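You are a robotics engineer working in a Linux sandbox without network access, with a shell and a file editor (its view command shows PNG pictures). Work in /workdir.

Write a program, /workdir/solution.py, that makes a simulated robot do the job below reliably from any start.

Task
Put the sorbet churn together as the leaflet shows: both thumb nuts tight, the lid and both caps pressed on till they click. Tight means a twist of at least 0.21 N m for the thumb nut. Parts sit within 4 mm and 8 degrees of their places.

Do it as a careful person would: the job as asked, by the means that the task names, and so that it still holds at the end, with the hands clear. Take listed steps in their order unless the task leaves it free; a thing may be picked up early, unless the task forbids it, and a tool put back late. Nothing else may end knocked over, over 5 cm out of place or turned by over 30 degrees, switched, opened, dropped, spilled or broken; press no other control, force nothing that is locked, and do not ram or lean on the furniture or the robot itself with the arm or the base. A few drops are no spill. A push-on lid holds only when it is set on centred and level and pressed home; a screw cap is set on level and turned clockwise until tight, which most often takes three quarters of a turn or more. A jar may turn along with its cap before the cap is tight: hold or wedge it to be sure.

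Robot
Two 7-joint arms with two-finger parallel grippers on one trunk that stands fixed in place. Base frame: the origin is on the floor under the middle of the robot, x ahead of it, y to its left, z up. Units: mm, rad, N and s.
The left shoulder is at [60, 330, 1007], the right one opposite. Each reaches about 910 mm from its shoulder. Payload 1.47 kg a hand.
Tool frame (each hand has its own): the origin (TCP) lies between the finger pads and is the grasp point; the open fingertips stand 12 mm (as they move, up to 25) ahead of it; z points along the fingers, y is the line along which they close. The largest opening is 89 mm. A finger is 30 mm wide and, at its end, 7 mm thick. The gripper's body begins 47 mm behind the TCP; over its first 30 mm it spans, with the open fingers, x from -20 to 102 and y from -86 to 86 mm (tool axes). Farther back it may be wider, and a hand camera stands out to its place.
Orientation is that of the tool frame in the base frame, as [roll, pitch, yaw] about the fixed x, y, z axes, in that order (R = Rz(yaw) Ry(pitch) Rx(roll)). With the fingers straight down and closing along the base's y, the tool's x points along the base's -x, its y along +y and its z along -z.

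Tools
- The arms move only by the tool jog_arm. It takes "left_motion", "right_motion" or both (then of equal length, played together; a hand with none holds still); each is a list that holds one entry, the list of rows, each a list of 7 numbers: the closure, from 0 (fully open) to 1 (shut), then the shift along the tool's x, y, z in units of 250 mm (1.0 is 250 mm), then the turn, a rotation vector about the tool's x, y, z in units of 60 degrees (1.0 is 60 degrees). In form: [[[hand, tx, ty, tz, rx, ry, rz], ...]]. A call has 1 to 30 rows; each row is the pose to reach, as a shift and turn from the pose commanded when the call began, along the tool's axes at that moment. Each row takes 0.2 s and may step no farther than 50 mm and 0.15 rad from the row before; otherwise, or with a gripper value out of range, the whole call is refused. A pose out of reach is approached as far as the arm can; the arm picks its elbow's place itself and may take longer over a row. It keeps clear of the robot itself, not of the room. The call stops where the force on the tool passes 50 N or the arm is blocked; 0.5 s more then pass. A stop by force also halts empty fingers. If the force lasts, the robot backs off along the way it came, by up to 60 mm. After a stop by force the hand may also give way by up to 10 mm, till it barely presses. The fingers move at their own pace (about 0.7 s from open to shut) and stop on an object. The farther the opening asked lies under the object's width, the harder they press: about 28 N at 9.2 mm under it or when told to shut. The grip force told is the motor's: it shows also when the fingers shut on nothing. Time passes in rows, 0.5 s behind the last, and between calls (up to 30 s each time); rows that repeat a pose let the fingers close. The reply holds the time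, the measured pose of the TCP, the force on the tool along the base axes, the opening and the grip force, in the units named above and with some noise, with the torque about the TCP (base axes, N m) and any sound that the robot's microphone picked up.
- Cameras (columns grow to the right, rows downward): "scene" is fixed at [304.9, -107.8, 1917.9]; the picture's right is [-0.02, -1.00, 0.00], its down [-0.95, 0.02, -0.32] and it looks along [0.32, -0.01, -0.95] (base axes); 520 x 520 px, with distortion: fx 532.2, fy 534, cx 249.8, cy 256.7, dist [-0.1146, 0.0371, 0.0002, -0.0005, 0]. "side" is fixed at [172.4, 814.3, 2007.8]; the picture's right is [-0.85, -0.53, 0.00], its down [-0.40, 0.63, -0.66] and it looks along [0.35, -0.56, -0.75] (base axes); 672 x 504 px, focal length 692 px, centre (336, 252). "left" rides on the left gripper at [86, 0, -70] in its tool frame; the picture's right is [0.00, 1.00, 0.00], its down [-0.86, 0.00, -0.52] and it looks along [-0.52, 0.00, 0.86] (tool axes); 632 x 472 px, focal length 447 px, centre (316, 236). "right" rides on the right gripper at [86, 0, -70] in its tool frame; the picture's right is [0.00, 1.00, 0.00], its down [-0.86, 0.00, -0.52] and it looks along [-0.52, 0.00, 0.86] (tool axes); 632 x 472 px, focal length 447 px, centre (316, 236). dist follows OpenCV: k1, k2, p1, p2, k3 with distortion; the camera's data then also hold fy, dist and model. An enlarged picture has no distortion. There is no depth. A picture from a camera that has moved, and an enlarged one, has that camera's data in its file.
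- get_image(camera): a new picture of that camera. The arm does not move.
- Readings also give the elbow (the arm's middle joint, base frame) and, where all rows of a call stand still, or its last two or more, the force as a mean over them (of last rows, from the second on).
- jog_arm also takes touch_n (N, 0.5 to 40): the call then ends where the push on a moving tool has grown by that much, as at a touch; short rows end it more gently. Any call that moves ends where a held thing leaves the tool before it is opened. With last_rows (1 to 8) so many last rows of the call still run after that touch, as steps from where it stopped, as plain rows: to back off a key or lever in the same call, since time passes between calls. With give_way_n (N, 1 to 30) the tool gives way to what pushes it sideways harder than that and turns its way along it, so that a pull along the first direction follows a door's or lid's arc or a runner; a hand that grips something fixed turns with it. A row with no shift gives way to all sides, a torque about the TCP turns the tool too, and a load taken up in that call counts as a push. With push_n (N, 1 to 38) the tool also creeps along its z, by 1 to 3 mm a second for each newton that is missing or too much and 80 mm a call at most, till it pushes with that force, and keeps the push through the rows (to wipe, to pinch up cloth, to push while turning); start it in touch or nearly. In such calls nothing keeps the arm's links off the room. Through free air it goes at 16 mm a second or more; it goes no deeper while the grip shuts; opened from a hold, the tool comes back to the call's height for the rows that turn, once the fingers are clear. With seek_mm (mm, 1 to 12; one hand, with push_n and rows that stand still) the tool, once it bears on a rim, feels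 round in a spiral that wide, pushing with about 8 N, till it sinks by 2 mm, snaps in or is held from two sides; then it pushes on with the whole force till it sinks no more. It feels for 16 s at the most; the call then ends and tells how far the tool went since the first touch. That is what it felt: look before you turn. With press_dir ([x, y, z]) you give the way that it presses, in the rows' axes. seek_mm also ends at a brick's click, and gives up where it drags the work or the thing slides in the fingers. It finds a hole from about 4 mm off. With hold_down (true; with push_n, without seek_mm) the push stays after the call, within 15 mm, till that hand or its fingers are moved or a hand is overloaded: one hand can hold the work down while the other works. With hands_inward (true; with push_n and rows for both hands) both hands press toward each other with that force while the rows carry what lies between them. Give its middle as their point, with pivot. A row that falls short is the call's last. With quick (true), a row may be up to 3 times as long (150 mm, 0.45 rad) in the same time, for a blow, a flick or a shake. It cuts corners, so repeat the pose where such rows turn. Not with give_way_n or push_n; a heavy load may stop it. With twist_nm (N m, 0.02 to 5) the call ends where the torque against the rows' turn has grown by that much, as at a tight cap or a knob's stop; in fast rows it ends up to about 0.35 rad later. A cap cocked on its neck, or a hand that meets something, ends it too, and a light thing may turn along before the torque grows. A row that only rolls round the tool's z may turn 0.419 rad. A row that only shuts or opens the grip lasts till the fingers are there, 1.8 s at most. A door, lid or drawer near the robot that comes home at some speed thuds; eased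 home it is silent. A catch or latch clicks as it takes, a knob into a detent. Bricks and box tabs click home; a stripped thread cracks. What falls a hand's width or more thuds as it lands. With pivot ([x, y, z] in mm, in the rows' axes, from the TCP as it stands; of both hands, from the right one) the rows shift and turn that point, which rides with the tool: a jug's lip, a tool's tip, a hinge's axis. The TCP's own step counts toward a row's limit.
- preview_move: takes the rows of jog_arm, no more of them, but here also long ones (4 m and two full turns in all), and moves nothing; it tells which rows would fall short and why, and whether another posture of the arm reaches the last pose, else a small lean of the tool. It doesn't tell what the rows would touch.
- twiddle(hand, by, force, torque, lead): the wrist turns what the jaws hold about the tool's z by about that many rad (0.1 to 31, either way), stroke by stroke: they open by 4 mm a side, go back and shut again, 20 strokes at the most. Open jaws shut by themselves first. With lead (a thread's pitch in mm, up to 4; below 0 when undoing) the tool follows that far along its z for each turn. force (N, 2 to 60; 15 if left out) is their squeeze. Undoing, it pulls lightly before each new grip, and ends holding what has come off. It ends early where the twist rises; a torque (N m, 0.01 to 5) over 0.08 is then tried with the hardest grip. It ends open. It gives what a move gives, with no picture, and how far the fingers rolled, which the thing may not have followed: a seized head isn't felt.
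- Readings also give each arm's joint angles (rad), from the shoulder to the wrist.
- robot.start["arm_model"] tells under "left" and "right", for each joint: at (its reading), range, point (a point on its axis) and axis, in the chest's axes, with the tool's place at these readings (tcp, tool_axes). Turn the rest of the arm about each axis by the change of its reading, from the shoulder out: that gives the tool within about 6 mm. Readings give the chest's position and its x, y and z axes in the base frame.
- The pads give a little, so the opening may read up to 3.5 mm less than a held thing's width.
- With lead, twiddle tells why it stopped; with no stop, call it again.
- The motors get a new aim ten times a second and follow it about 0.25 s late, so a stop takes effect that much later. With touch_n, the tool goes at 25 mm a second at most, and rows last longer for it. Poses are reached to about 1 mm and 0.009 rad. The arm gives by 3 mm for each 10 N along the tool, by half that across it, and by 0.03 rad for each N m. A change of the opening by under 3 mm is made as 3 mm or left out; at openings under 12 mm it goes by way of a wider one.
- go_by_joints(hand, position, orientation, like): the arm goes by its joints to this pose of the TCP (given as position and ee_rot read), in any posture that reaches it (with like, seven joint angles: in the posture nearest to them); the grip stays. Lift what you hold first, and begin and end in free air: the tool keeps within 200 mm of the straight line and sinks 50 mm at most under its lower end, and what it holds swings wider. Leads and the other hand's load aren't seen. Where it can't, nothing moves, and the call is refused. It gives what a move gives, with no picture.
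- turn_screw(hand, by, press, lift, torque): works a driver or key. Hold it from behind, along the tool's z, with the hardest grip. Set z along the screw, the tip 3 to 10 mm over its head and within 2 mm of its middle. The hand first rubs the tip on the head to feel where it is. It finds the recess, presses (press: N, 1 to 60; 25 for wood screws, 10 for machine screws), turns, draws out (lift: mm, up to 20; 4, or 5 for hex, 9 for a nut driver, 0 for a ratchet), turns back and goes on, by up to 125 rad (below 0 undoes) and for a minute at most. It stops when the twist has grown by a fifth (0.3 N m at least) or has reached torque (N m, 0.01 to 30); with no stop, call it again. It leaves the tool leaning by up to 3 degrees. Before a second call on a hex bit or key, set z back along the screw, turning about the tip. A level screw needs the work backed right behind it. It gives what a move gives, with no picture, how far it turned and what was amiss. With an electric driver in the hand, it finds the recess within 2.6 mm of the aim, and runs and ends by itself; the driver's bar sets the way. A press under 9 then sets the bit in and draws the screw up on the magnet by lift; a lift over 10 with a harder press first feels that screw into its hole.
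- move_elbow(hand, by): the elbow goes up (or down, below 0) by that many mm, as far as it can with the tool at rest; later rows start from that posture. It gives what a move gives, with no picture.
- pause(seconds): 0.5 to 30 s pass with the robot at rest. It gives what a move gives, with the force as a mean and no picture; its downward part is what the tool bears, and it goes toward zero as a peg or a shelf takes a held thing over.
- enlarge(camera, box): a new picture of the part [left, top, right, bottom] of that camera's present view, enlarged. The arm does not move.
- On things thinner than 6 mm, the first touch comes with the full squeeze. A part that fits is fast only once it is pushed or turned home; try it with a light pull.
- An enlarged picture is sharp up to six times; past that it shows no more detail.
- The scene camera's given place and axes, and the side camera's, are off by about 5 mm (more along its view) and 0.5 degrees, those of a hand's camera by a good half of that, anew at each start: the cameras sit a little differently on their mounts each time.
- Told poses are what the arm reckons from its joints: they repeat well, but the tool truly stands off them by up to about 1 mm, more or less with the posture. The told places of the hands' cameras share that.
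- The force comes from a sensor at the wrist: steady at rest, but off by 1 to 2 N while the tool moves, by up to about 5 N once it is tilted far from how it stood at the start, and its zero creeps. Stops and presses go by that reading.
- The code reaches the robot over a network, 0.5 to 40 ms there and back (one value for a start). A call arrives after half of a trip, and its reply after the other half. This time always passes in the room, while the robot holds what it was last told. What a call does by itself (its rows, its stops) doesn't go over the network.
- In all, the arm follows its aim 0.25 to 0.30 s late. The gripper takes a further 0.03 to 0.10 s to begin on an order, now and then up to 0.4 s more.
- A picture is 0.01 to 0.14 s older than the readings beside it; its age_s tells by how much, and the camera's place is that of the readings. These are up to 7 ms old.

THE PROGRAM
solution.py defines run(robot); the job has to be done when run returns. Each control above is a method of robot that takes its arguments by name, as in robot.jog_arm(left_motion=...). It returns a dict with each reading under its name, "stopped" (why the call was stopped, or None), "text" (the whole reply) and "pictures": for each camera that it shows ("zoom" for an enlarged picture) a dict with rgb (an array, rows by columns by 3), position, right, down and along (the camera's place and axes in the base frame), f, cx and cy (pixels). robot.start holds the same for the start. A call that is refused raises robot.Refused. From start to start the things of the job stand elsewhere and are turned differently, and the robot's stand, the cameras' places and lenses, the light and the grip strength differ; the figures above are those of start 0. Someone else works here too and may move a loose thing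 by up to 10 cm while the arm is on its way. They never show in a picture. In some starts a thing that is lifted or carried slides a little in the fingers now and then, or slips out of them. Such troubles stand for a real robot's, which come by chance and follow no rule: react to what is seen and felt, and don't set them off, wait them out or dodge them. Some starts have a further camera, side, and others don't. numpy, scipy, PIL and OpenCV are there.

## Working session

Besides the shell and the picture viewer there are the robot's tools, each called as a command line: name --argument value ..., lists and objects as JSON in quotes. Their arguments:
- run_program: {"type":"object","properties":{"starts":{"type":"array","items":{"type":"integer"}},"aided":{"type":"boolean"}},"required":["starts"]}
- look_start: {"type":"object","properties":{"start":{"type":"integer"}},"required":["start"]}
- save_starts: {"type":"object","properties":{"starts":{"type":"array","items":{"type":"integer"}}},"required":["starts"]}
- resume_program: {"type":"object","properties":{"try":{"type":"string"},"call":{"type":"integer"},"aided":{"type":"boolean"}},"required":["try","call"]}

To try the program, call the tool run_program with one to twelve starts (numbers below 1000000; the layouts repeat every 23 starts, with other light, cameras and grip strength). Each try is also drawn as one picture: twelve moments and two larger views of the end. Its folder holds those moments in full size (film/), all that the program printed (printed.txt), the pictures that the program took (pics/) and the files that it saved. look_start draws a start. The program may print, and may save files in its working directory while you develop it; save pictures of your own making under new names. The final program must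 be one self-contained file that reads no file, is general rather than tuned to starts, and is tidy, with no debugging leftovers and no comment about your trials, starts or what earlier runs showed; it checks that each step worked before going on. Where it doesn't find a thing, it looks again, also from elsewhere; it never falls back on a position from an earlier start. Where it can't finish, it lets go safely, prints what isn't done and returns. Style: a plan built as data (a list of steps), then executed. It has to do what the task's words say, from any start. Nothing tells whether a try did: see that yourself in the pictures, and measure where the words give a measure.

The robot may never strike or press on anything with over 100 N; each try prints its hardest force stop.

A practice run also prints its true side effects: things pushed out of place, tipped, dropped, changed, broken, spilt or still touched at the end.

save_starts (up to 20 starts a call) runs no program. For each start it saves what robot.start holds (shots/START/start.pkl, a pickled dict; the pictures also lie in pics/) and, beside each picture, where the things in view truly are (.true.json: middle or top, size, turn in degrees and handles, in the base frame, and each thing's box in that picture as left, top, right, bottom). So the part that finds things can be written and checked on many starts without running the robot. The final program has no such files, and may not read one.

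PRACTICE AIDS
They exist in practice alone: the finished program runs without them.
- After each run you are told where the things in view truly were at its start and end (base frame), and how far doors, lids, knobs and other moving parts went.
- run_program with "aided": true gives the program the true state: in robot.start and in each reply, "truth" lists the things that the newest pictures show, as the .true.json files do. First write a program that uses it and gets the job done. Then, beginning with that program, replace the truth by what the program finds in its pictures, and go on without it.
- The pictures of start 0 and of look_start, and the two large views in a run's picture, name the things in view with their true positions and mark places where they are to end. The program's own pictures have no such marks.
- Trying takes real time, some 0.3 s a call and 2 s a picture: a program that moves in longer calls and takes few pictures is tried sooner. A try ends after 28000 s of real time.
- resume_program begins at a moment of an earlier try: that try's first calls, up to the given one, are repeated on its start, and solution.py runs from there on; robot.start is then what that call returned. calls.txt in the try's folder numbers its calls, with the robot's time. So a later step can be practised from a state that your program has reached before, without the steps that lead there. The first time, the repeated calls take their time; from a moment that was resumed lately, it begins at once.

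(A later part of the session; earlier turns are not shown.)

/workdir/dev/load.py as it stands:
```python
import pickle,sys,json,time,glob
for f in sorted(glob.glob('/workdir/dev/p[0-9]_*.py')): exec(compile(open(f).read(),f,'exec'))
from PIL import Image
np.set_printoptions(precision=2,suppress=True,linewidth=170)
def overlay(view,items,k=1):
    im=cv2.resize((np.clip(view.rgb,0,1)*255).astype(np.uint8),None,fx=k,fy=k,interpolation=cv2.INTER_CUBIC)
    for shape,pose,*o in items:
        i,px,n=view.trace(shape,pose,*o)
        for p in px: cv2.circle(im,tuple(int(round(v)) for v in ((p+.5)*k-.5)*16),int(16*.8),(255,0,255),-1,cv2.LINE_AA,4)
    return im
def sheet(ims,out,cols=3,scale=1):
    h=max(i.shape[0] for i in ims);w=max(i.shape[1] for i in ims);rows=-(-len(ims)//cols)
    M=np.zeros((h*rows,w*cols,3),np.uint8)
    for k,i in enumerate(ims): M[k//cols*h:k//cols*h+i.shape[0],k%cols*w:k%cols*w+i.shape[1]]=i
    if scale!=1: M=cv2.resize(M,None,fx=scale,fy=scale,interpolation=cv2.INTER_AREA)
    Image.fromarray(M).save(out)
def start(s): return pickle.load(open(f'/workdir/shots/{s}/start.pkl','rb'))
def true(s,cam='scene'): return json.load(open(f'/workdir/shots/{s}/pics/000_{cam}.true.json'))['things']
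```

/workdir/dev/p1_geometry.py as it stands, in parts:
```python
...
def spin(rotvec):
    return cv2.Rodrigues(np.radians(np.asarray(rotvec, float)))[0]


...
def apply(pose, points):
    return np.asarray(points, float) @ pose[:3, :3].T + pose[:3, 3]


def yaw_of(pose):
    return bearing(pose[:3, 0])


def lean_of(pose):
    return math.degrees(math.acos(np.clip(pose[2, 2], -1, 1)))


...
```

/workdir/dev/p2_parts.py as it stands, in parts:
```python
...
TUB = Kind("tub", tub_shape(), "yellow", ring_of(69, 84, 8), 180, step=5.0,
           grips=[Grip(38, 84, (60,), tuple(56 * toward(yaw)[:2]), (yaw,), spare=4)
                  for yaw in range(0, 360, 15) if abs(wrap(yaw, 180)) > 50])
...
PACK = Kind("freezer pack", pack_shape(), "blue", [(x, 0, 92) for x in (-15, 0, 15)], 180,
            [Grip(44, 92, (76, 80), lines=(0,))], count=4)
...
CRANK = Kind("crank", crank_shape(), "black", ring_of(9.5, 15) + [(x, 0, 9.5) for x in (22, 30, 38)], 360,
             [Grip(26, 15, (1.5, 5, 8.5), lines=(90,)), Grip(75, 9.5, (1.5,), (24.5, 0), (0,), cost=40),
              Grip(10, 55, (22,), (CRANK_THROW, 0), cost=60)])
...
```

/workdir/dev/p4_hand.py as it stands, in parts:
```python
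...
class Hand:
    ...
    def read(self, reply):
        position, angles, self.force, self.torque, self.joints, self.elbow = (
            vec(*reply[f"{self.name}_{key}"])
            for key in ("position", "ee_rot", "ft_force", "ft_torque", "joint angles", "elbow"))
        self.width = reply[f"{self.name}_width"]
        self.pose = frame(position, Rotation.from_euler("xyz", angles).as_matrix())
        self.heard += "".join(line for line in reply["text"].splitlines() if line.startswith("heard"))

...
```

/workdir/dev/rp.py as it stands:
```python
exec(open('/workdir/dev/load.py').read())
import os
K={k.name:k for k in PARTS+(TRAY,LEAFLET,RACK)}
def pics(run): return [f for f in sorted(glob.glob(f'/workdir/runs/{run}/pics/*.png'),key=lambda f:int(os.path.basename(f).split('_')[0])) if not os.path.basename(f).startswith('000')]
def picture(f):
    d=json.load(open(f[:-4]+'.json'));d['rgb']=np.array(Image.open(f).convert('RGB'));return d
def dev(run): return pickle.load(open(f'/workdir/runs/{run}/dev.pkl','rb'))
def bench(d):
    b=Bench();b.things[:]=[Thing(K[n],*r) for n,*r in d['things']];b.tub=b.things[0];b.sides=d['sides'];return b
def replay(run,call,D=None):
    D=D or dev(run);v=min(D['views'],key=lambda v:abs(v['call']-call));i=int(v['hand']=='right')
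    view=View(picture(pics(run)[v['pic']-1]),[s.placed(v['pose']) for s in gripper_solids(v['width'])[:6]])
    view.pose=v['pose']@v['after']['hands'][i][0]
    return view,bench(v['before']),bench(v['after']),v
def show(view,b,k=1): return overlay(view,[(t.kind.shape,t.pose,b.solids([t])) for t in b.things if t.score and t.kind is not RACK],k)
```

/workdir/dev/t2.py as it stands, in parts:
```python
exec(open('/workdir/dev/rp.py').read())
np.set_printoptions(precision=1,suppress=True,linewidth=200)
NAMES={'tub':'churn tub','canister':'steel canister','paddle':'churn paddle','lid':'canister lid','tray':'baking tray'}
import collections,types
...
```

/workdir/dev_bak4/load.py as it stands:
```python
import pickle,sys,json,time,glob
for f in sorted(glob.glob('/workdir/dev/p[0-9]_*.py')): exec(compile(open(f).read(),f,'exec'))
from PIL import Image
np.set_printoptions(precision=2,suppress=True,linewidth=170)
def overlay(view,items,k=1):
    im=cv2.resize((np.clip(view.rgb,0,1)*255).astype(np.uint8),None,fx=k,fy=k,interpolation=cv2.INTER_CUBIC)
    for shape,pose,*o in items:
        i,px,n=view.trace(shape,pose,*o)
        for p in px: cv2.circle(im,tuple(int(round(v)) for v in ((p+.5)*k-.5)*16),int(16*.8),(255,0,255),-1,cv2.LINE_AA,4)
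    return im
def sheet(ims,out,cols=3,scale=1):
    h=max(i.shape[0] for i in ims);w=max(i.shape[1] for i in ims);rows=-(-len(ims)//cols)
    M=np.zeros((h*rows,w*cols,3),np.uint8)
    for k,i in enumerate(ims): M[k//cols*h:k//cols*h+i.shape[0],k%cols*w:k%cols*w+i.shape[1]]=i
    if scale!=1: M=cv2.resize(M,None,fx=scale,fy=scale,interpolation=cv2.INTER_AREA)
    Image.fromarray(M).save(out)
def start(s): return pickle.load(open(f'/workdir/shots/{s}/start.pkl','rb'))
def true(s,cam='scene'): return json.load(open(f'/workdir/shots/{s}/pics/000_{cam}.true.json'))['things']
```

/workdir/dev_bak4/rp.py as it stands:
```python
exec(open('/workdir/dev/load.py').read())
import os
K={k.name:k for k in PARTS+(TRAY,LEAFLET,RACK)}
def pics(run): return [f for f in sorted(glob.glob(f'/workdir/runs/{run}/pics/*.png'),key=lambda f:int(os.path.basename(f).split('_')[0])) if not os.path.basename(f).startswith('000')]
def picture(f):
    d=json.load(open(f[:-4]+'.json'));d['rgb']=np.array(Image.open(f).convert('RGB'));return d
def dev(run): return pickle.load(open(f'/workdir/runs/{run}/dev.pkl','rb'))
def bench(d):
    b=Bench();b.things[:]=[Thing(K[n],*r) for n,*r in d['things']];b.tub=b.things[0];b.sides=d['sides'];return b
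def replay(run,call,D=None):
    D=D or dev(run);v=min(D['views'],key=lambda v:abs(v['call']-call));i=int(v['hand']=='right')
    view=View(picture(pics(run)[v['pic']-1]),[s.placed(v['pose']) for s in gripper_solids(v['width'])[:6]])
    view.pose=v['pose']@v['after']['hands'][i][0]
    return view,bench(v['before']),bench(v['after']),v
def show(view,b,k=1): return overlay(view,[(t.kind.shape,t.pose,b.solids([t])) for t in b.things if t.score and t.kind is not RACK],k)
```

View /tmp/a.png

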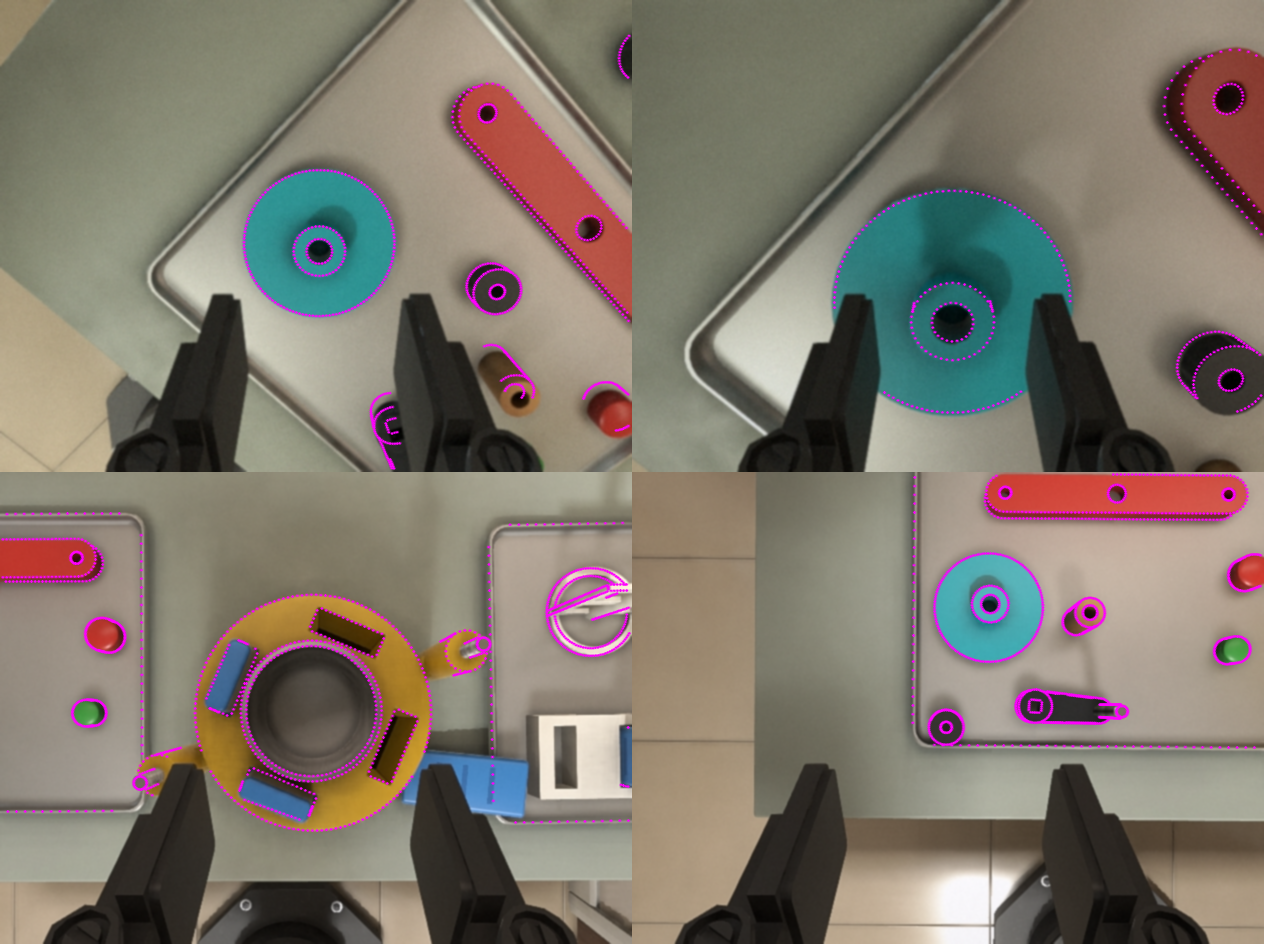

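```bash
cd /workdir/runs; f(){ grep -v "seek .s tub\|refit tub" | cut -c1-${1:-170}; }; echo 26; grep -A16 -m1 "FREEZER PACK 4" 021_start26/log.txt | f; echo 27; grep -A46 -m1 "FREEZER PACK 1" 021_start27/log.txt | f 150
```

```text
26
  484 #247 FREEZER PACK 4 INTO ITS SLOT (real 1492s cpu 207)
  484 #247    plan 0.1s None
  484 #247    plan 0.0s right [ 600.1 -298.   847.3] h89 t18 open58 at[0. 0.] margin179 berth10.0 score0.78 err[ 0.1  1.  -0.4] yaw-7.4
  493 #253    plan 0.0s right [ 600.2 -299.3  847.2] h-85 t18 open58 at[0. 0.] margin175 berth10.0 score1.00 err[ 0.2 -0.3 -0.6] yaw-0.9
  505 #258    plan 0.0s right [ 600.  -298.5  847.1] h-85 t18 open58 at[0. 0.] margin174 berth10.0 score0.93 err[ 0.   0.5 -0.7] yaw-1.0
  514 #265    in grip0 0.86 by [ 0.8 -0.4 -0.  -0.1  0.   0.9] err[ 0.3 -0.2 -0.6] yaw-0.4
  514 #265    grabbed w 43.9 f [-0.2 -0.5  0. ] 0
  532 #270       touch [ 719.4 -339.8  847.5] [ 0.4 -0.2  0.3]
  535 #272    plan 0.0s None
  535 #272    TROUBLE the freezer pack can't be gripped where it stands
  575 #297       seek 6s addle:0.82[ 0.6  0.7 -0.5] yaw-0.8
  575 #297       seek 7s addle:0.82[ 0.6  0.7 -0.5] yaw-0.8
  575 #297       seek 7s addle:0.81[ 0.6  0.7 -0.5] yaw-0.8
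  575 #297       seek 6s addle:0.81[ 0.6  0.7 -0.5] yaw-0.8
  575 #297     36s tub:0.90[ 0.  -0.5 -0.2] yaw-0.2 lid:1.00[ 0.2  0.5 -0.1] s bar:0.98[ 0.4  0.5 -0. ] yaw0.2  pack:0.93[-1.  -0.2 -0.6] yaw0.2  pack:1.00[-0.8 -0.3 -0.6
  575 #297    plan 0.0s None
  575 #297    plan 0.0s right [ 719.5 -339.7  847.2] h-0 t18 open58 at[0. 0.] margin135 berth10.0 score1.00 err[ 0.5  0.3 -0.5] yaw-0.1
27
  275 #127 FREEZER PACK 1 INTO ITS SLOT (real 1075s cpu 149)
  275 #127    plan 0.8s right [ 613.2 -231.9  852.3] h83 t30 open58 at[0. 0.] margin183 berth10.0 score0.64 err[-0.4  1.  -0.5] yaw0.0
  282 #133    plan 0.8s right [ 613.5 -232.3  852.2] h83 t30 open58 at[0. 0.] margin183 berth10.0 score1.00 err[-0.   0.6 -0.6] yaw-0.3
  290 #137    plan 0.8s right [ 613.1 -231.6  852.2] h83 t30 open58 at[0. 0.] margin184 berth10.0 score1.00 err[-0.4  1.3 -0.6] yaw-0.2
  300 #144    in grip0 1.00 by [ 0.7 -0.  -0.   0.  -0.   0.5] err[-1.4  1.8  0.7] yaw-0.0
  300 #144    grabbed w 43.9 f [-0.8  0.1  3.1] 0
  313 #150    in grip 0.73 by [ 1.9  0.   0.6  0.  -1.2  0.1] err[1.4 0.1 2.9] yaw-0.3 T1
  318 #154    sink True off [-0.5 -0.6  0.7] f [-0.2  0.1  0. ]
  319 #155       touch [617.5  57.3 935.2] [ 0.5 -0.4 -0.1]
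  320 #157    in grip 0.91 by [ 2.   0.   0.3  0.  -1.2 -0.1] err[ 1.9 -0.3  2.9] yaw0.2 T2
  322 #158       press 8 {} [617.4  58.4 934.8] [-1.3 -2.1  8.2]
  327 #163       press 8 {} [617.2  57.8 934.7] [-1.1 -2.2  7.9]
  347 #168       < jog_arm the right tool went since the first touch: [1.9, -2.3, -0.7]
  347 #168       press 8 {'seek_mm': 3} [618.1  55.3 934.4] [2.  0.4 5.7]
  350 #172    sink False off [ 1.8 -4.7 72.9] f [0.1 0.  1.1]
  350 #172    insert False off [ 1.8 -4.7 72.9] [617.6  54.2 934.1] h-44 t29 w 43.9
  354 #176    in grip 0.64 by [ 1.3 -0.   0.4 -0.  -0.8 -0.2] err[ 3.4 -2.8  2.3] yaw-0.1 T6
  359 #180    sink True off [ 0.1 -0.3  0.4] f [ 0.2 -0.1  0.3]
  360 #181       touch [617.6  57.  934.2] [ 0.5 -0.2 -0.2]
  361 #183    in grip 0.73 by [ 1.6 -0.   0.3 -0.  -1.  -0.2] err[ 5.1 -3.2  2.5] yaw0.3 T6
  363 #184       press 8 {} [618.1  57.3 934.4] [-0.6 -1.8  7.1]
  368 #189       press 8 {} [618.3  57.4 934.3] [-0.5 -1.6  7.4]
  388 #194       < jog_arm the right tool went since the first touch: [1.4, 2.0, -0.3]
  388 #194       press 8 {'seek_mm': 3} [619.7  59.6 934.1] [-1.3 -1.2  6.9]
  390 #197    sink False off [ 3.3  0.  73.3] f [0.4 0.3 1.7]
  390 #197    insert False off [ 3.3  0.  73.3] [619.4  58.1 934.1] h-43 t27 w 43.9
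  394 #201    in grip 0.50 by [ 1.5 -0.1  0.7 -0.1 -0.9 -0.4] err[ 4.5 -3.6  3.3] yaw0.7 T7
  400 #205       touch [617.9  57.5 934.4] [ 0.4 -0.4 -0.2]
  400 #205    sink True off [0.9 0.6 1. ] f [0.3 0.1 0.6]
  401 #206       touch [618.7  57.  934.4] [ 0.6 -0.5 -0.1]
  402 #208    in grip 0.64 by [ 0.3 -0.1  0.1 -0.  -0.2 -0.2] err[ 5.1 -3.3  3.3] yaw-0.1 T8
  404 #209       press 8 {} [618.3  57.6 934.3] [ 0.  -1.   7.4]
  409 #214       press 8 {} [618.5  57.5 934.3] [-1.2 -1.8  7.1]
  429 #219       < jog_arm the right tool went since the first touch: [-0.3, 2.4, -1.6]
  429 #219       press 8 {'seek_mm': 3} [618.1  59.8 932.8] [ 0.4 -2.7  7.5]
  434 #223       touch [617.9  61.2 930.8] [ 0.1 -0.1 -1.2]
  434 #223    sink False off [-0.1  4.6 70.4] f [ 0.   0.4 -0.4]
  434 #223    insert False off [-0.1  4.6 70.4] [617.9  61.2 930.8] h-43 t25 w 43.9
  436 #224    TROUBLE the freezer pack does not go in
  455 #230       touch [567.2 110.9 847.3] [ 0.1 -0.5  0.2]
  499 #256       LOST ['freezer pack']
  508 #262       seek 1s  pack:1.00[-0.2 -0.1 -0.6] yaw-0.1  pack:0.00r  pack:1.00[ 0.6  0.4 -0.5] yaw-0.2  pack:0.99[ 0.7 -0.  -0.6] yaw0.1
  508 #262       seek 1s  pack:1.00[-0.5  0.1 -0.5] yaw-0.3  pack:0.00r  pack:1.00[ 0.6  0.4 -0.5] yaw-0.2  pack:0.91[ 0.4  0.5 -0.5] yaw0.8
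  508 #262       seek 1s  pack:1.00[-0.5  0.1 -0.5] yaw-0.3  pack:0.60[10.4 12.1 -0.5] yaw-1.0  pack:1.00[ 0.6  0.4 -0.5] yaw-0.2  pack:0.91[ 0.4  0.5
  508 #262       seek 6s addle:0.92[ 0.1  1.8 -0.5] yaw-0.5
```

```bash
cd /workdir/dev; cat > t.py <<'EOF'
exec(open('/workdir/dev/rp.py').read())
ims=[]
for run,call in (('021_start27',144),('021_start27',150),('021_start27',157),('021_start25',349)):
    view,b0,b,v=replay(run,call);im=show(view,b,2);ims.append(im[420:900,360:910])
sheet(ims,'/tmp/a.png',2)
EOF
python3 t.py
```

```text
(no output)
```

View /tmp/a.png

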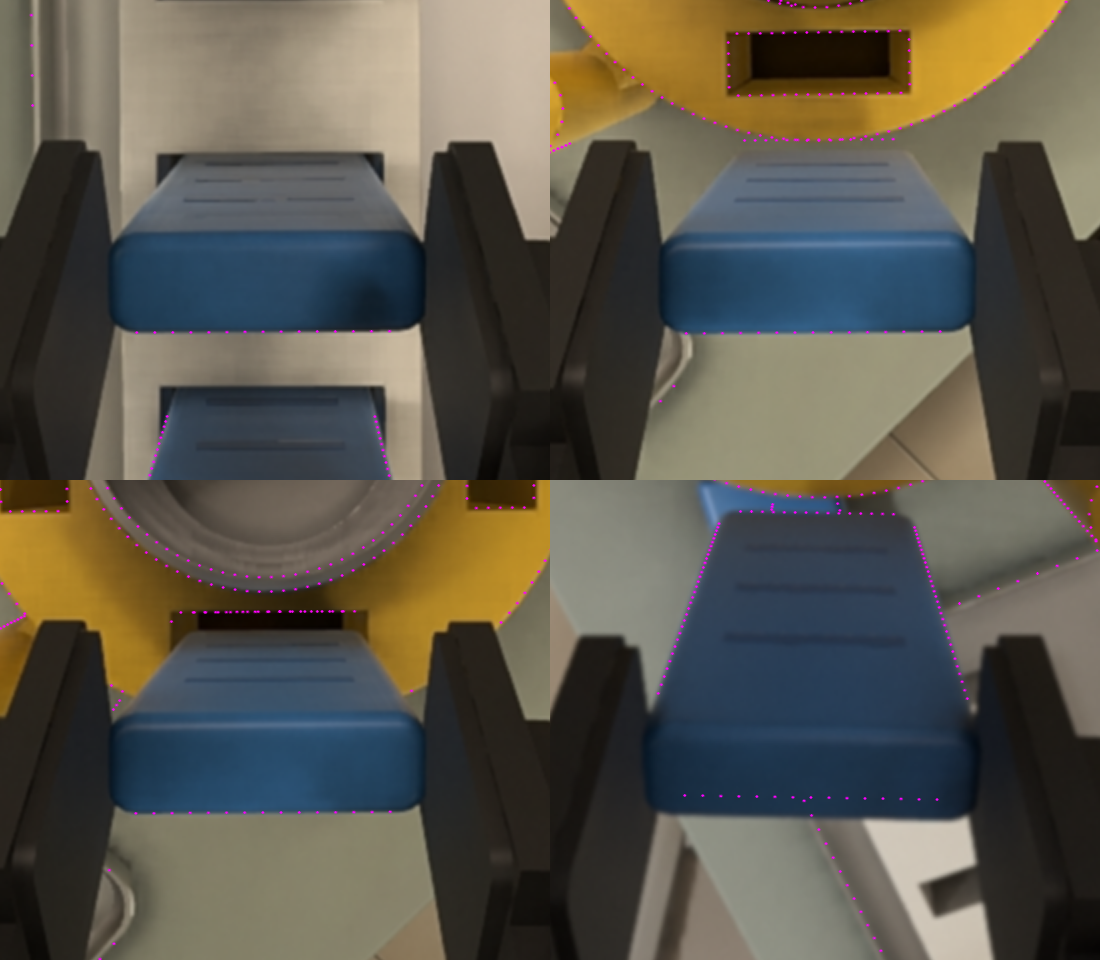

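```bash
cd /workdir/runs; f(){ grep -v "seek .s tub" | cut -c1-${1:-170}; }; echo 32; grep "spot\|^ *[0-9]* #[0-9]* [A-Z]" 021_start32/log.txt | head -8 | f; grep -A44 -m1 "LEFT THUMB NUT ONTO" 021_start32/log.txt | f 190
```

```text
32
    0 #0 FIND THE THINGS (real 0s cpu 1)
    8 #3 CALIBRATE THE HAND CAMERAS (real 399s cpu 75)
   81 #28 LOOK AT THE PARTS (real 481s cpu 80)
  126 #50 DRAW THE TUB WITHIN REACH (real 974s cpu 181)
  126 #50    spot 3.0s [ 716.7 -194.2  739.8] h4 t-0 -> ('[ 616.7 -164.2  739.8] h-50 t-0', np.float64(0.4))
  203 #77 CHECK THE HAND CAMERAS (real 1063s cpu 189)
  254 #107 CANISTER INTO THE TUB (real 1137s cpu 197)
  314 #140 FREEZER PACK 1 INTO ITS SLOT (real 1231s cpu 201)
  734 #395 LEFT THUMB NUT ONTO ITS STUD (real 1902s cpu 238)
  734 #395    plan 0.5s left [733.6  75.  775. ] h-15 t18 open42 at[0. 0.] margin77 berth10.0 score0.81 err[0.6 0.  0.5]
  742 #400    plan 0.5s left [732.9  74.7 775. ] h-15 t18 open42 at[0. 0.] margin77 berth10.0 score0.84 err[-0.1 -0.3  0.5]
  749 #404    plan 0.6s left [732.8  75.1 775. ] h-15 t18 open42 at[0. 0.] margin77 berth10.0 score0.85 err[-0.2  0.1  0.5]
  758 #411    in grip0 0.85 by [ 0.1  0.3  0.   0.   0.  -0.7] err[-0.2  0.2 -0.6] T1
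  758 #411    grabbed w 27.5 f [-1.4  0.2  0.5] 0
  765 #417    in grip 0.81 by [-0.   0.  -0.1  0.   0.2 -0. ] err[-0.6  0.4 -0.3] T1
  771 #421    sink True off [ 0.1 -0.2  0.8] f [ 0.   0.1 -0.2]
  772 #422       touch [ 561.3 -101.3  925.9] [-2.2  0.5  0.6]
  773 #424    in grip 0.81 by [-0.   0.   0.1  0.   0.2 -0. ] err[-0.8  1.1 -0.9] T1
  776 #425       press 8 {} [ 561.  -100.9  922.5] [-5.8  3.8  8.3]
  778 #428    sink True off [-0.3  0.3 -0.6] f [ 1.3 -2.   1.3]
  778 #428    insert True off [-0.3  0.3 -0.6] [ 560.9 -100.8  922.6] h-34 t18 w 27.5
  781 #432       refit thumb nut 0.91 by [0.8 0.5 0.  0.3 0.6 0. ] err[-0.1  0.7 -0. ]
  792 #439    straddle left height 7.5 [ 560.5 -100.2  921.5] h-41 t-0 [-0.5  0.1  0. ] err[ 0.   0.8 -0.3]
  854 #440       < twiddle fingers rolled: 18.675 | strokes: 7
  874 #450    straddle left height 4.0 [560.8 -99.7 917.4] h-41 t0 [-0.3 -0.1  0.3] err[-0.7  1.   0.3]
  935 #451       < twiddle fingers rolled: 18.675 | strokes: 7
  954 #461    straddle left height 1.0 [561.2 -98.8 915.4] h-41 t0 [-0.4  0.2  0.2] err[ 0.  -0.5  0.2]
  966 #462       < twiddle fingers rolled: 0.175 | strokes: 2 | stopped: the twist at the wrist rose to the torque asked for
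  978 #471    straddle left height 1.4 [561.5 -99.1 915.3] h-41 t0 [-0.5  0.1  0.1] err[ 0.3 -0.1  1.6]
  978 #471 RIGHT THUMB NUT ONTO ITS STUD (real 2325s cpu 247)
  978 #471    plan 0.8s left [771.8 245.8 781.6] h60 t42 open42 at[0. 0.] margin54 berth5.8 score0.93 err[-0.3  0.4  0.5]
  990 #477    plan 0.7s left [770.8 244.9 781.7] h60 t42 open42 at[0. 0.] margin54 berth6.3 score0.88 err[-1.2 -0.5  0.5]
  998 #481    plan 0.5s left [771.  245.3 781.7] h60 t42 open42 at[0. 0.] margin54 berth6.2 score0.93 err[-1.1 -0.2  0.6]
 1006 #488    in grip0 0.97 by [ 0.1  0.8  0.   0.1  0.  -0.2] err[-0.6  0.4 -0.5] T1
 1006 #488    grabbed w 26.5 f [ 1.6  0.4 -1.5] 0
 1017 #494    in grip 1.00 by [ 0.1  0.1  0.2  0.1 -0.1 -0.1] err[ 0.1  0.3 -0.1]
 1022 #498    sink True off [ 0.1 -0.1 -0.5] f [-0.3 -0.3  0.1]
 1023 #499       touch [ 672.3 -224.3  933.6] [-4.5  0.   3.2]
 1024 #501    in grip 0.99 by [ 0.1  0.   0.1  0.  -0.1 -0. ] err[ 0.5 -0.   0.5]
 1026 #502       press 8 {} [ 672.3 -224.   933.5] [-4.4  0.4  7.4]
 1031 #507       press 8 {} [ 671.8 -224.2  933.5] [-5.1  0.2  7.5]
 1052 #512       < jog_arm the left tool went since the first touch: [-5.4, -6.1, -4.7]
 1052 #512       press 8 {'seek_mm': 3} [ 666.4 -230.6  928.9] [-5.6 -0.3 11.1]
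 1055 #516    sink True off [-5.  -6.5 -0. ] f [ 1.9 -2.7  2.6]
 1056 #518    insert True off [-5.  -6.5 -0.1] [ 666.5 -230.7  928.9] h-63 t42 w 25.9
 1060 #522       refit thumb nut 0.88 by [-0.  -0.9  0.   0.5  0.   0. ] err[-0.2 -0.5 -0.1]
 1070 #529       refit tub 0.62 by [ 2.4  0.8 -0.1 -0.  -0.   0.5] err[-0.9  1.7 -0.4] yaw6.9
 1074 #532       refit tub 0.77 by [ 0.6 -0.9 -0.1 -0.   0.  -1.5] err[-0.3  0.8 -0.4] yaw5.4
 1079 #536       refit tub 0.58 by [-0.4  1.1 -0.   0.  -0.  -2. ] err[-0.7  1.9 -0.5] yaw3.4
 1083 #539    TROUBLE the thumb nut is not on its post
 1108 #554       refit tub 0.69 by [ 0.4  0.9 -0.1 -0.   0.  -0.5] err[-0.7  1.2 -0.2] yaw-4.6
```

```bash
cd /workdir/runs; f(){ grep -v "seek .s tub" | cut -c1-${1:-170}; }; echo 41; grep "spot" 021_start41/log.txt | head -8 | f; grep -A28 -m1 "RIGHT THUMB NUT ONTO" 021_start41/log.txt | f 170
```

```text
41
  101 #37    spot 1.9s [697.4  32.1 739.6] h170 t-0 -> ('[657.4  22.1 739.6] h90 t-0', np.float64(0.0))
  930 #440 RIGHT THUMB NUT ONTO ITS STUD (real 2183s cpu 210)
  930 #440    plan 0.2s left [845.1 279.1 772. ] h-30 t30 open42 at[0. 0.] margin37 berth10.0 score0.82 err[ 0.1 -0.2  0.6]
  938 #446    plan 0.2s left [844.9 278.8 771.9] h-30 t30 open42 at[0. 0.] margin37 berth10.0 score0.90 err[-0.1 -0.5  0.5]
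  945 #450    plan 0.2s left [844.9 278.6 772.1] h-30 t30 open42 at[0. 0.] margin37 berth10.0 score0.85 err[-0.2 -0.7  0.6]
  952 #457    in grip0 0.83 by [-0. -0.  0. -0.  0.  0.] err[-0.1 -0.4 -0.3]
  952 #457    grabbed w 27.9 f [ 1.1 -0.1 -1. ] 0
  961 #463    in grip 0.59 by [-0.  -0.   1.9 -0.   0.   0. ] err[ 1.3 -0.1  1.7] T4
  966 #467    sink True off [0.4 0.  0. ] f [-0.1  0.1  0.2]
  968 #468       touch [652.8 -64.3 924.5] [ 1.1 -0.4 -0.2]
  969 #470    in grip 0.68 by [ 1.  -0.2  0.3  0.  -6.9  0.2] err[ 2.2 -0.8  3.3]
  972 #471       press 8 {} [652.7 -64.4 924.5] [-1.3  0.4  7.9]
  976 #476       press 8 {} [652.7 -64.4 924.4] [-1.   0.3  7.7]
  989 #481       < jog_arm the left tool went since the first touch: [-6.7, -10.8, 0.4]
  989 #481       press 8 {'seek_mm': 3} [645.9 -75.1 925.2] [ 7.1 -1.1  5.7]
  992 #485    sink False off [ -7.  -13.5   3.1] f [ 2.4 -1.5  1.9]
  992 #485    insert False off [ -7.  -13.5   3.1] [644.4 -76.4 924.6] h-16 t30 w 26.0
  996 #489    in grip 0.65 by [-1.7 -0.  -4.8 -0.  -1.2 -0. ] err[-0.5 -0.5 -0.2] T9
  996 #489       refit tub 0.09 by [-0.4  1.   0.  -0.  -0.  -0. ] err[ 7.7  3.3 -6.8] yaw10.5 T9
 1003 #495    in grip 0.68 by [-0.  -0.  -0.7 -0.   0.   0.1] err[ 0.1 -0.2 -0.6] T6
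 1005 #496       press 8 {} [657.7 -70.1 937.7] [ 3.8 -7.5  6.2]
 1012 #502       press 8 {} [657.2 -74.2 934.6] [ 1.4 -7.9  6.5]
 1015 #506    sink True off [ 0.2 -8.1  0.8] f [ 0.8 -4.6  5.4]
 1016 #507       touch [657.2 -74.6 933.9] [ 0.7 -1.5 -2.9]
 1017 #509    in grip 0.80 by [ 0.   0.   0.2  0.  -0.1 -0.1] err[-1.1  0.4 -1. ] T3
 1020 #510       press 8 {} [657.4 -80.5 928.9] [ 0.6 -7.3  5.7]
 1025 #516       press 8 {} [657.5 -82.8 926.7] [ 1.  -8.1  6.4]
 1028 #520    sink True off [  0.4 -17.1   0.5] f [-0.1 -4.   5. ]
 1031 #524    insert True off [  1.  -15.2   2.4] [658.5 -79.5 929.7] h-30 t22 w 26.0
 1035 #528       refit tub 0.08 by [ 0.6  1.2 -0.  -0.   0.   0.1] err[-1.2 20.5  0.2] yaw-0.4
```

```bash
cd /workdir/dev; cat > t.py <<'EOF'
exec(open('/workdir/dev/rp.py').read())
ims=[]
for run,call in (('021_start32',494),('021_start32',501),('021_start32',522),('021_start41',457),('021_start41',463),('021_start41',470)):
    view,b0,b,v=replay(run,call);im=show(view,b,2);ims.append(im[250:830,400:860]);print(call,b.tub.score,b.tub.position,yaw_of(b.tub.pose),[(t['centre'],t['yaw']) for t in v['truth'] if t['name']=='churn tub'])
sheet(ims,'/tmp/a.png',3)
EOF
python3 t.py
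```

```text
494 0.9548872113227844 [ 618.66 -167.07  739.73] 131.40879925832638 [([618.0, -166.0, 818.0], 130.0)]
501 0.9548872113227844 [ 618.66 -167.07  739.73] 131.40879925832638 [([618.0, -166.0, 818.0], 130.0)]
522 0.9548872113227844 [ 618.66 -167.07  739.73] 131.40879925832638 [([622.0, -168.0, 818.0], 125.0)]
457 0.8659693598747253 [656.67  23.3  740.19] 90.58770358770754 [([656.0, 24.0, 818.0], 90.0)]
463 0.7719298005104065 [656.17  23.3  740.19] 90.50826094968505 [([656.0, 24.0, 818.0], 90.0)]
470 0.7719298005104065 [656.17  23.3  740.19] 90.50826094968505 [([656.0, 23.0, 818.0], 90.0)]
```

View /tmp/a.png

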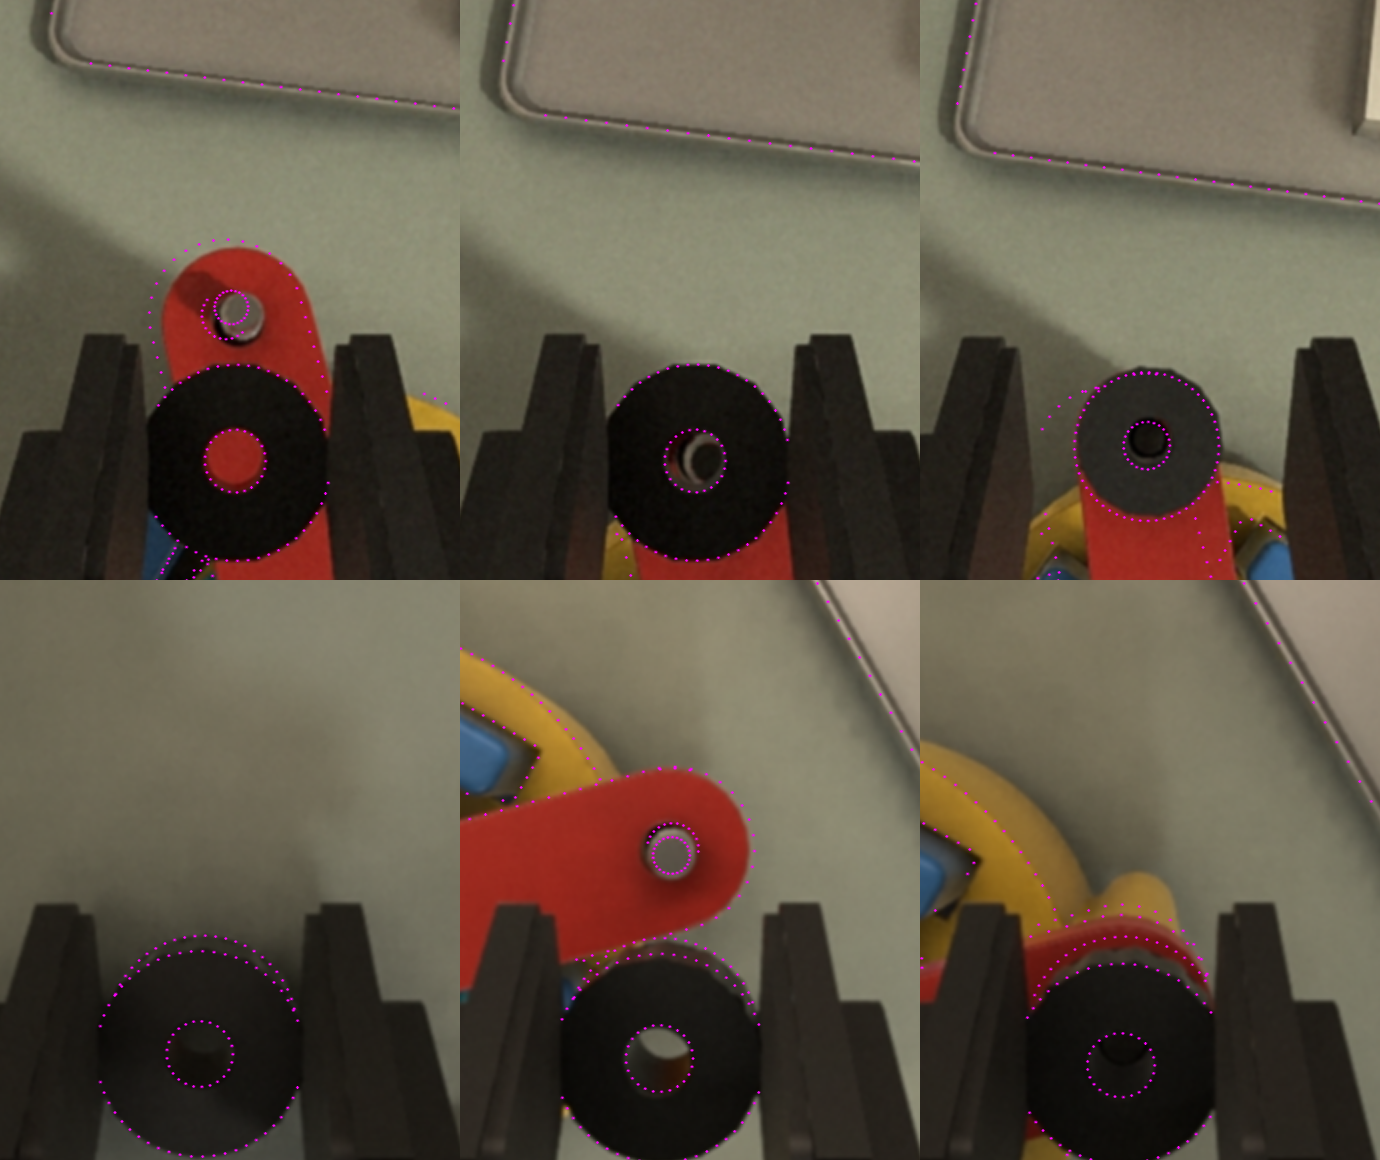

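```bash
cd /workdir/dev; cat > t.py <<'EOF'
exec(open('/workdir/dev/rp.py').read())
np.set_printoptions(precision=1,suppress=True,linewidth=200)
NAMES={'tub':'churn tub','canister':'steel canister','paddle':'churn paddle','lid':'canister lid','tray':'baking tray'}
for run in sorted(glob.glob('/workdir/runs/021_start*')):
    run=os.path.basename(run);D=dev(run);out=[];prev=None;n=0
    for v in D['views']:
        i=int(v['hand']=='right');h=v['after']['hands'][i]
        if h[3] is None: prev=None;continue
        name=v['before']['things'][h[3]][0];kind=K[name]
        if kind is TUB: continue
        first=prev is None
        if first: prev=dict(held=h[4],k=0,w=v['width'])
        pose=v['pose']@prev['held'];prev['k']+=1
        tt=[x for x in v['truth'] if x['name']==NAMES.get(name,name)]
        if not tt or prev['k']>2: continue
        c=apply(pose,(24.5 if kind is CRANK else 0,0,kind.top/2+.5*(kind is PACK)))
        x=min(tt,key=lambda x:np.linalg.norm(c-x['centre']))
        d=(x['centre']-c)@spin((0,0,yaw_of(v['pose'])))
        e=(apply(v['pose']@h[4],(0,0,0))-pose[:3,3])@spin((0,0,yaw_of(v['pose'])))
        n+=not first
        if not first and (abs(d[2])>1.7 or abs(d[0])>1.7 or abs(x['tilt']-lean_of(pose))>1.6 or np.abs(e).max()>1.2): out.append(f"  #{v['call']} {name[-6:]} true d{d} T{x['tilt']} L{lean_of(pose):.0f} w{v['width']-prev['w']:.1f} est foot{e} lean{math.degrees(math.asin(v['pose'][2,0])):.0f}")
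    print(run,n);print('\n'.join(out[:14]))
EOF
python3 t.py; grep -h -B3 -A1 "left the tool" ../runs/021_start38/log.txt | cut -c1-170;  grep -A14 -m1 "WOODEN" ../runs/021_start34/log.txt | cut -c1-150
```

```text
021_start23 6
  #175 r pack true d[0.4 0.2 0.2] T1 L0 w0.0 est foot[0.3 0.  1.4] lean30
  #208 r pack true d[ 1.8  0.5 -0.2] T0 L0 w0.0 est foot[ 1.4  0.1 -0.7] lean12
  #276 r pack true d[ 0.1  0.  -0.1] T0 L0 w0.0 est foot[0.6 0.  1.3] lean30
021_start25 4
  #173 r pack true d[-0.   0.5  0.6] T0 L0 w0.0 est foot[ 1.8 -0.1  1.1] lean30
  #254 r pack true d[-0. -0. -0.] T0 L0 w0.0 est foot[ 0.2 -0.   1.3] lean30
  #349 r pack true d[ 1.  -0.3  0.4] T0 L0 w0.0 est foot[-0.8  0.  -4.6] lean12
021_start26 4
  #170 r pack true d[ 0.4 -0.2 -0.2] T1 L0 w0.0 est foot[-0.8  0.3 -6.7] lean18
021_start27 3
  #150 r pack true d[ 0.  -1.1 -2.8] T1 L0 w0.0 est foot[1.9 0.  0.6] lean30
021_start28 14
  #158 r pack true d[-1.   0.  -5.3] T0 L0 w-0.3 est foot[-0.2  0.  -5. ] lean30
  #191 r pack true d[ 0.6  0.6 -2.6] T0 L0 w-0.3 est foot[ 1.   0.  -2.1] lean24
  #257 r pack true d[-0.3  0.1 -0.1] T0 L0 w0.0 est foot[ 1.5  0.1 -1.1] lean30
  #364 ss bar true d[-0.5  0.1 -1. ] T2 L1 w-0.4 est foot[-0.1 -0.  -1.8] lean19
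021_start30 14
  #367 ss bar true d[0.1 0.3 0.1] T0 L0 w0.0 est foot[ 0.1 -0.  -1.5] lean18
021_start32 11
  #163 r pack true d[ 1.3 -0.8 -0.9] T1 L0 w0.0 est foot[  0.9   0.3 -12.5] lean12
  #264 r pack true d[ 1.3 -1.1 -0.5] T0 L0 w0.0 est foot[ 0.8  0.3 -7. ] lean12
  #1048 mb nut true d[ 0.5 -1.1 -0.6] T2 L0 w0.0 est foot[0. 0. 0.] lean18
021_start34 15
  #66 nister true d[ 0.6  0.1 -0.4] T0 L0 w0.0 est foot[ 0.2  0.2 -1.4] lean24
  #167 r pack true d[0.7 0.5 0.5] T0 L0 w0.0 est foot[-0.4 -0.1 -4. ] lean12
  #307 ss bar true d[0.1 0.1 0.5] T0 L0 w0.0 est foot[ 0.1  0.  -2.1] lean24
021_start37 14
  #169 r pack true d[-0.5 -1.   0.2] T0 L0 w0.0 est foot[-1.2 -0.2 -5.1] lean12
021_start38 14
  #259 r pack true d[0.9 0.6 0.3] T0 L0 w0.0 est foot[ 1.3  0.2 -0.6] lean12
  #292 r pack true d[ 0.4  0.5 -5.5] T0 L0 w-0.5 est foot[ -1.4  -0.2 -11.2] lean12
  #434 ss bar true d[ 0.1 -0.1 -0.9] T2 L0 w-0.3 est foot[-0.   0.  -1.4] lean18
021_start41 11
  #217 r pack true d[0.4 0.  0.3] T0 L0 w0.0 est foot[-0.5 -0.2 -4.7] lean12
  #358 ss bar true d[ 0.1 -0.3 -0.3] T0 L0 w0.0 est foot[ 0.1  0.  -2. ] lean18
  #392 mb nut true d[-0.  -0.1  0.3] T2 L0 w0.0 est foot[-0.  -0.   0.1] lean18
  #463 mb nut true d[-1.3 -0.2  0.2] T4 L0 w-0.4 est foot[-0.  -0.   1.9] lean30
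  #581 mb nut true d[-0.2 -0.6 -1.4] T9 L0 w0.8 est foot[ 0.  -0.  -1.4] lean18
021_start42 14
  #237 r pack true d[-0.1 -0.7  0.6] T0 L0 w0.0 est foot[-1.1 -0.2 -4.3] lean12
  285 #120    plan 0.1s right [ 718.9 -386.6  843.3] h0 t18 open89 at[0. 0.] margin134 berth10.0 score0.93 err[-0.1  0.4 -0.3]
  294 #127    in grip0 0.69 by [-0.  -0.4 -0.  -0.1  0.1  0.3] err[-0.1  0.4  0.2]
  294 #127    grabbed w 79.9 f [ 0.3 -0.6  0.1] 0
  297 #129       < jog_arm stopped in row 5 (right hand): the held thing left the tool; the commanded pose is now the measured one
  297 #129    TROUBLE the canister slipped out of the jaws
 1312 #631 WOODEN GRIP ONTO THE PIN (real 2782s cpu 202)
 1312 #631    plan 0.1s left [670.5 182.6 787.7] h-15 t12 open36 at[0. 0.] margin147 berth10.0 score0.76 err[-0.6  1.6 -0. ]
 1322 #637    plan 0.1s left [670.7 181.4 787.6] h-15 t12 open36 at[0. 0.] margin146 berth10.0 score0.97 err[-0.3  0.4 -0.1]
 1328 #641    plan 0.1s left [670.8 181.3 787.6] h-15 t12 open36 at[0. 0.] margin146 berth10.0 score0.99 err[-0.2  0.3 -0.1]
 1336 #648    in grip0 0.89 by [-0.3  0.1 -0.   0.   0.  -0.2] err[-0.5  0.8 -0.1]
 1336 #648    grabbed w 20.4 f [ 0.9 -0.2 -0.1] 0
 1344 #654    in grip 0.89 by [-0.2  0.  -0.4  0.   0.3  0. ] err[-0.5  0.3 -0.6] T1
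 1344 #654       refit crank 0.78 by [ 0.2 -0.4 -0.  -0.4  0.7 -0.4] err[-0.1 -0.3  1.2] yaw-0.4 T2
 1350 #658    sink True off [ 0.1 -0.1  0.1] f [-0.2 -0.1  0.1]
 1352 #659       touch [602.6 -65.4 983.6] [ 0.8 -0.6  0.6]
 1353 #661    in grip 0.88 by [ 0.2  0.  -0.   0.1 -0.5 -0. ] err[-0.4  0.3 -0.6] T1
 1355 #662       press 8 {} [603.4 -65.7 983.7] [0.2 1.  7.7]
 1360 #667       press 8 {} [602.4 -65.5 983.6] [0.4 0.2 7.7]
 1380 #672       < jog_arm the left tool went since the first touch: [0.1, -2.4, 0.0]
 1380 #672       press 8 {'seek_mm': 3} [602.2 -67.8 983.7] [0.7 1.9 7.9]
```

```bash
cd /workdir/dev
grep -A48 -m1 "WOODEN" ../runs/021_start34/log.txt | tail -33 | grep -v "press 8\|went since" | cut -c1-150; cat > t.py <<'EOF'
exec(open('/workdir/dev/rp.py').read())
ims=[]
for run,call in (('021_start34',648),('021_start34',654),('021_start34',661)):
    view,b0,b,v=replay(run,call);im=show(view,b,2);ims.append(im[200:860,420:840])
sheet(ims,'/tmp/a.png',3)
EOF
python3 t.py
```

```text
 1382 #676    insert False off [-0.6 -2.5 44.3] [601.5 -68.5 983.8] h-38 t12 w 20.4
 1386 #680    in grip 0.85 by [-0.2 -0.   0.1 -0.   0.4  0. ] err[ 0.1  1.  -0.3] T1
 1386 #680       refit crank 0.77 by [-1.2 -0.7 -0.   0.   0.7 -0.2] err[0.2 0.1 1. ] yaw0.2 T2
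 1391 #684    sink True off [-0.  -0.  -0.6] f [0.2 0.1 0.1]
 1393 #685       touch [603.3 -65.8 983.4] [ 0.6 -0.5  0.3]
 1394 #687    in grip 0.86 by [ 0.2  0.  -0.1  0.1 -0.4 -0. ] err[-0.4  0.8 -0.4] T1
 1424 #702    sink False off [-1.8 -1.1 44.6] f [0.5 0.3 1.9]
 1424 #702    insert False off [-1.8 -1.1 44.6] [599.8 -67.6 983.9] h-38 t12 w 20.4
 1427 #706    in grip 0.87 by [-0.2 -0.   0.1 -0.   0.5  0. ] err[-0.2  0.6 -0.2] T2
 1427 #706       refit crank 0.77 by [ 0.   0.3 -0.  -0.3  0.4  1. ] err[ 0.2 -0.6  0.8] yaw0.3 T2
 1432 #710    sink True off [ 0.1 -0.7  0.1] f [ 0.  -0.1 -0.2]
 1434 #711       touch [603.1 -65.2 983.6] [ 0.6 -0.6  0.7]
 1435 #713    in grip 0.88 by [ 0.2  0.  -0.1  0.  -0.4 -0. ] err[-0.4  0.3 -0.5] T2
 1464 #728    sink False off [ 1.6 -2.  44.9] f [ 0.2 -0.1  2.1]
 1464 #728    insert False off [ 1.6 -2.  44.9] [603.3 -67.7 983.8] h-37 t12 w 20.4
 1466 #729    TROUBLE the wooden grip does not go in
 1486 #734       touch [690.2 -40.5 783.4] [ 0.9 -0.5  0.2]
 1519 #755     3s tub:0.94[-0.3  0.4  0. ] yaw-0.3 lid:0.89[ 1.1 -0.3  0.1] s bar:0.83[-0.9  0.1  0. ] yaw0.6  pack:0.93[-1.2 -0.5 -0.5] yaw0.0  pack:
 1519 #755    plan 0.5s left [689.7 -38.9 785.3] h-90 t24 open36 at[0. 0.] margin39 berth6.7 score0.98 err[-0.3  0.2 -0. ]
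 1530 #760    plan 0.1s left [689.9 -39.1 785.3] h-90 t24 open36 at[0. 0.] margin39 berth6.9 score0.90 err[-0.1  0.   0. ]
 1540 #766    plan 0.1s left [690.1 -39.  785.2] h-90 t24 open36 at[0. 0.] margin39 berth6.6 score0.97 err[ 0.1  0.1 -0. ]
 1548 #773    in grip0 0.70 by [-0.2  0.1  0.   0.   0.  -0.2] err[ 0.1  0.4 -0. ]
 1548 #773    grabbed w 21.6 f [ 0.5 -0.6  0. ] 0
 1556 #779    in grip 0.80 by [-0.1 -0.1 -0.  -0.1  0.2  0.1] err[ 0.4  0.2 -0.1] T2
 1556 #779       refit crank 0.72 by [-0.6 -0.3 -0.  -0.2  0.5 -0.1] err[-0.3  0.1  0.9] yaw0.3 T2
```

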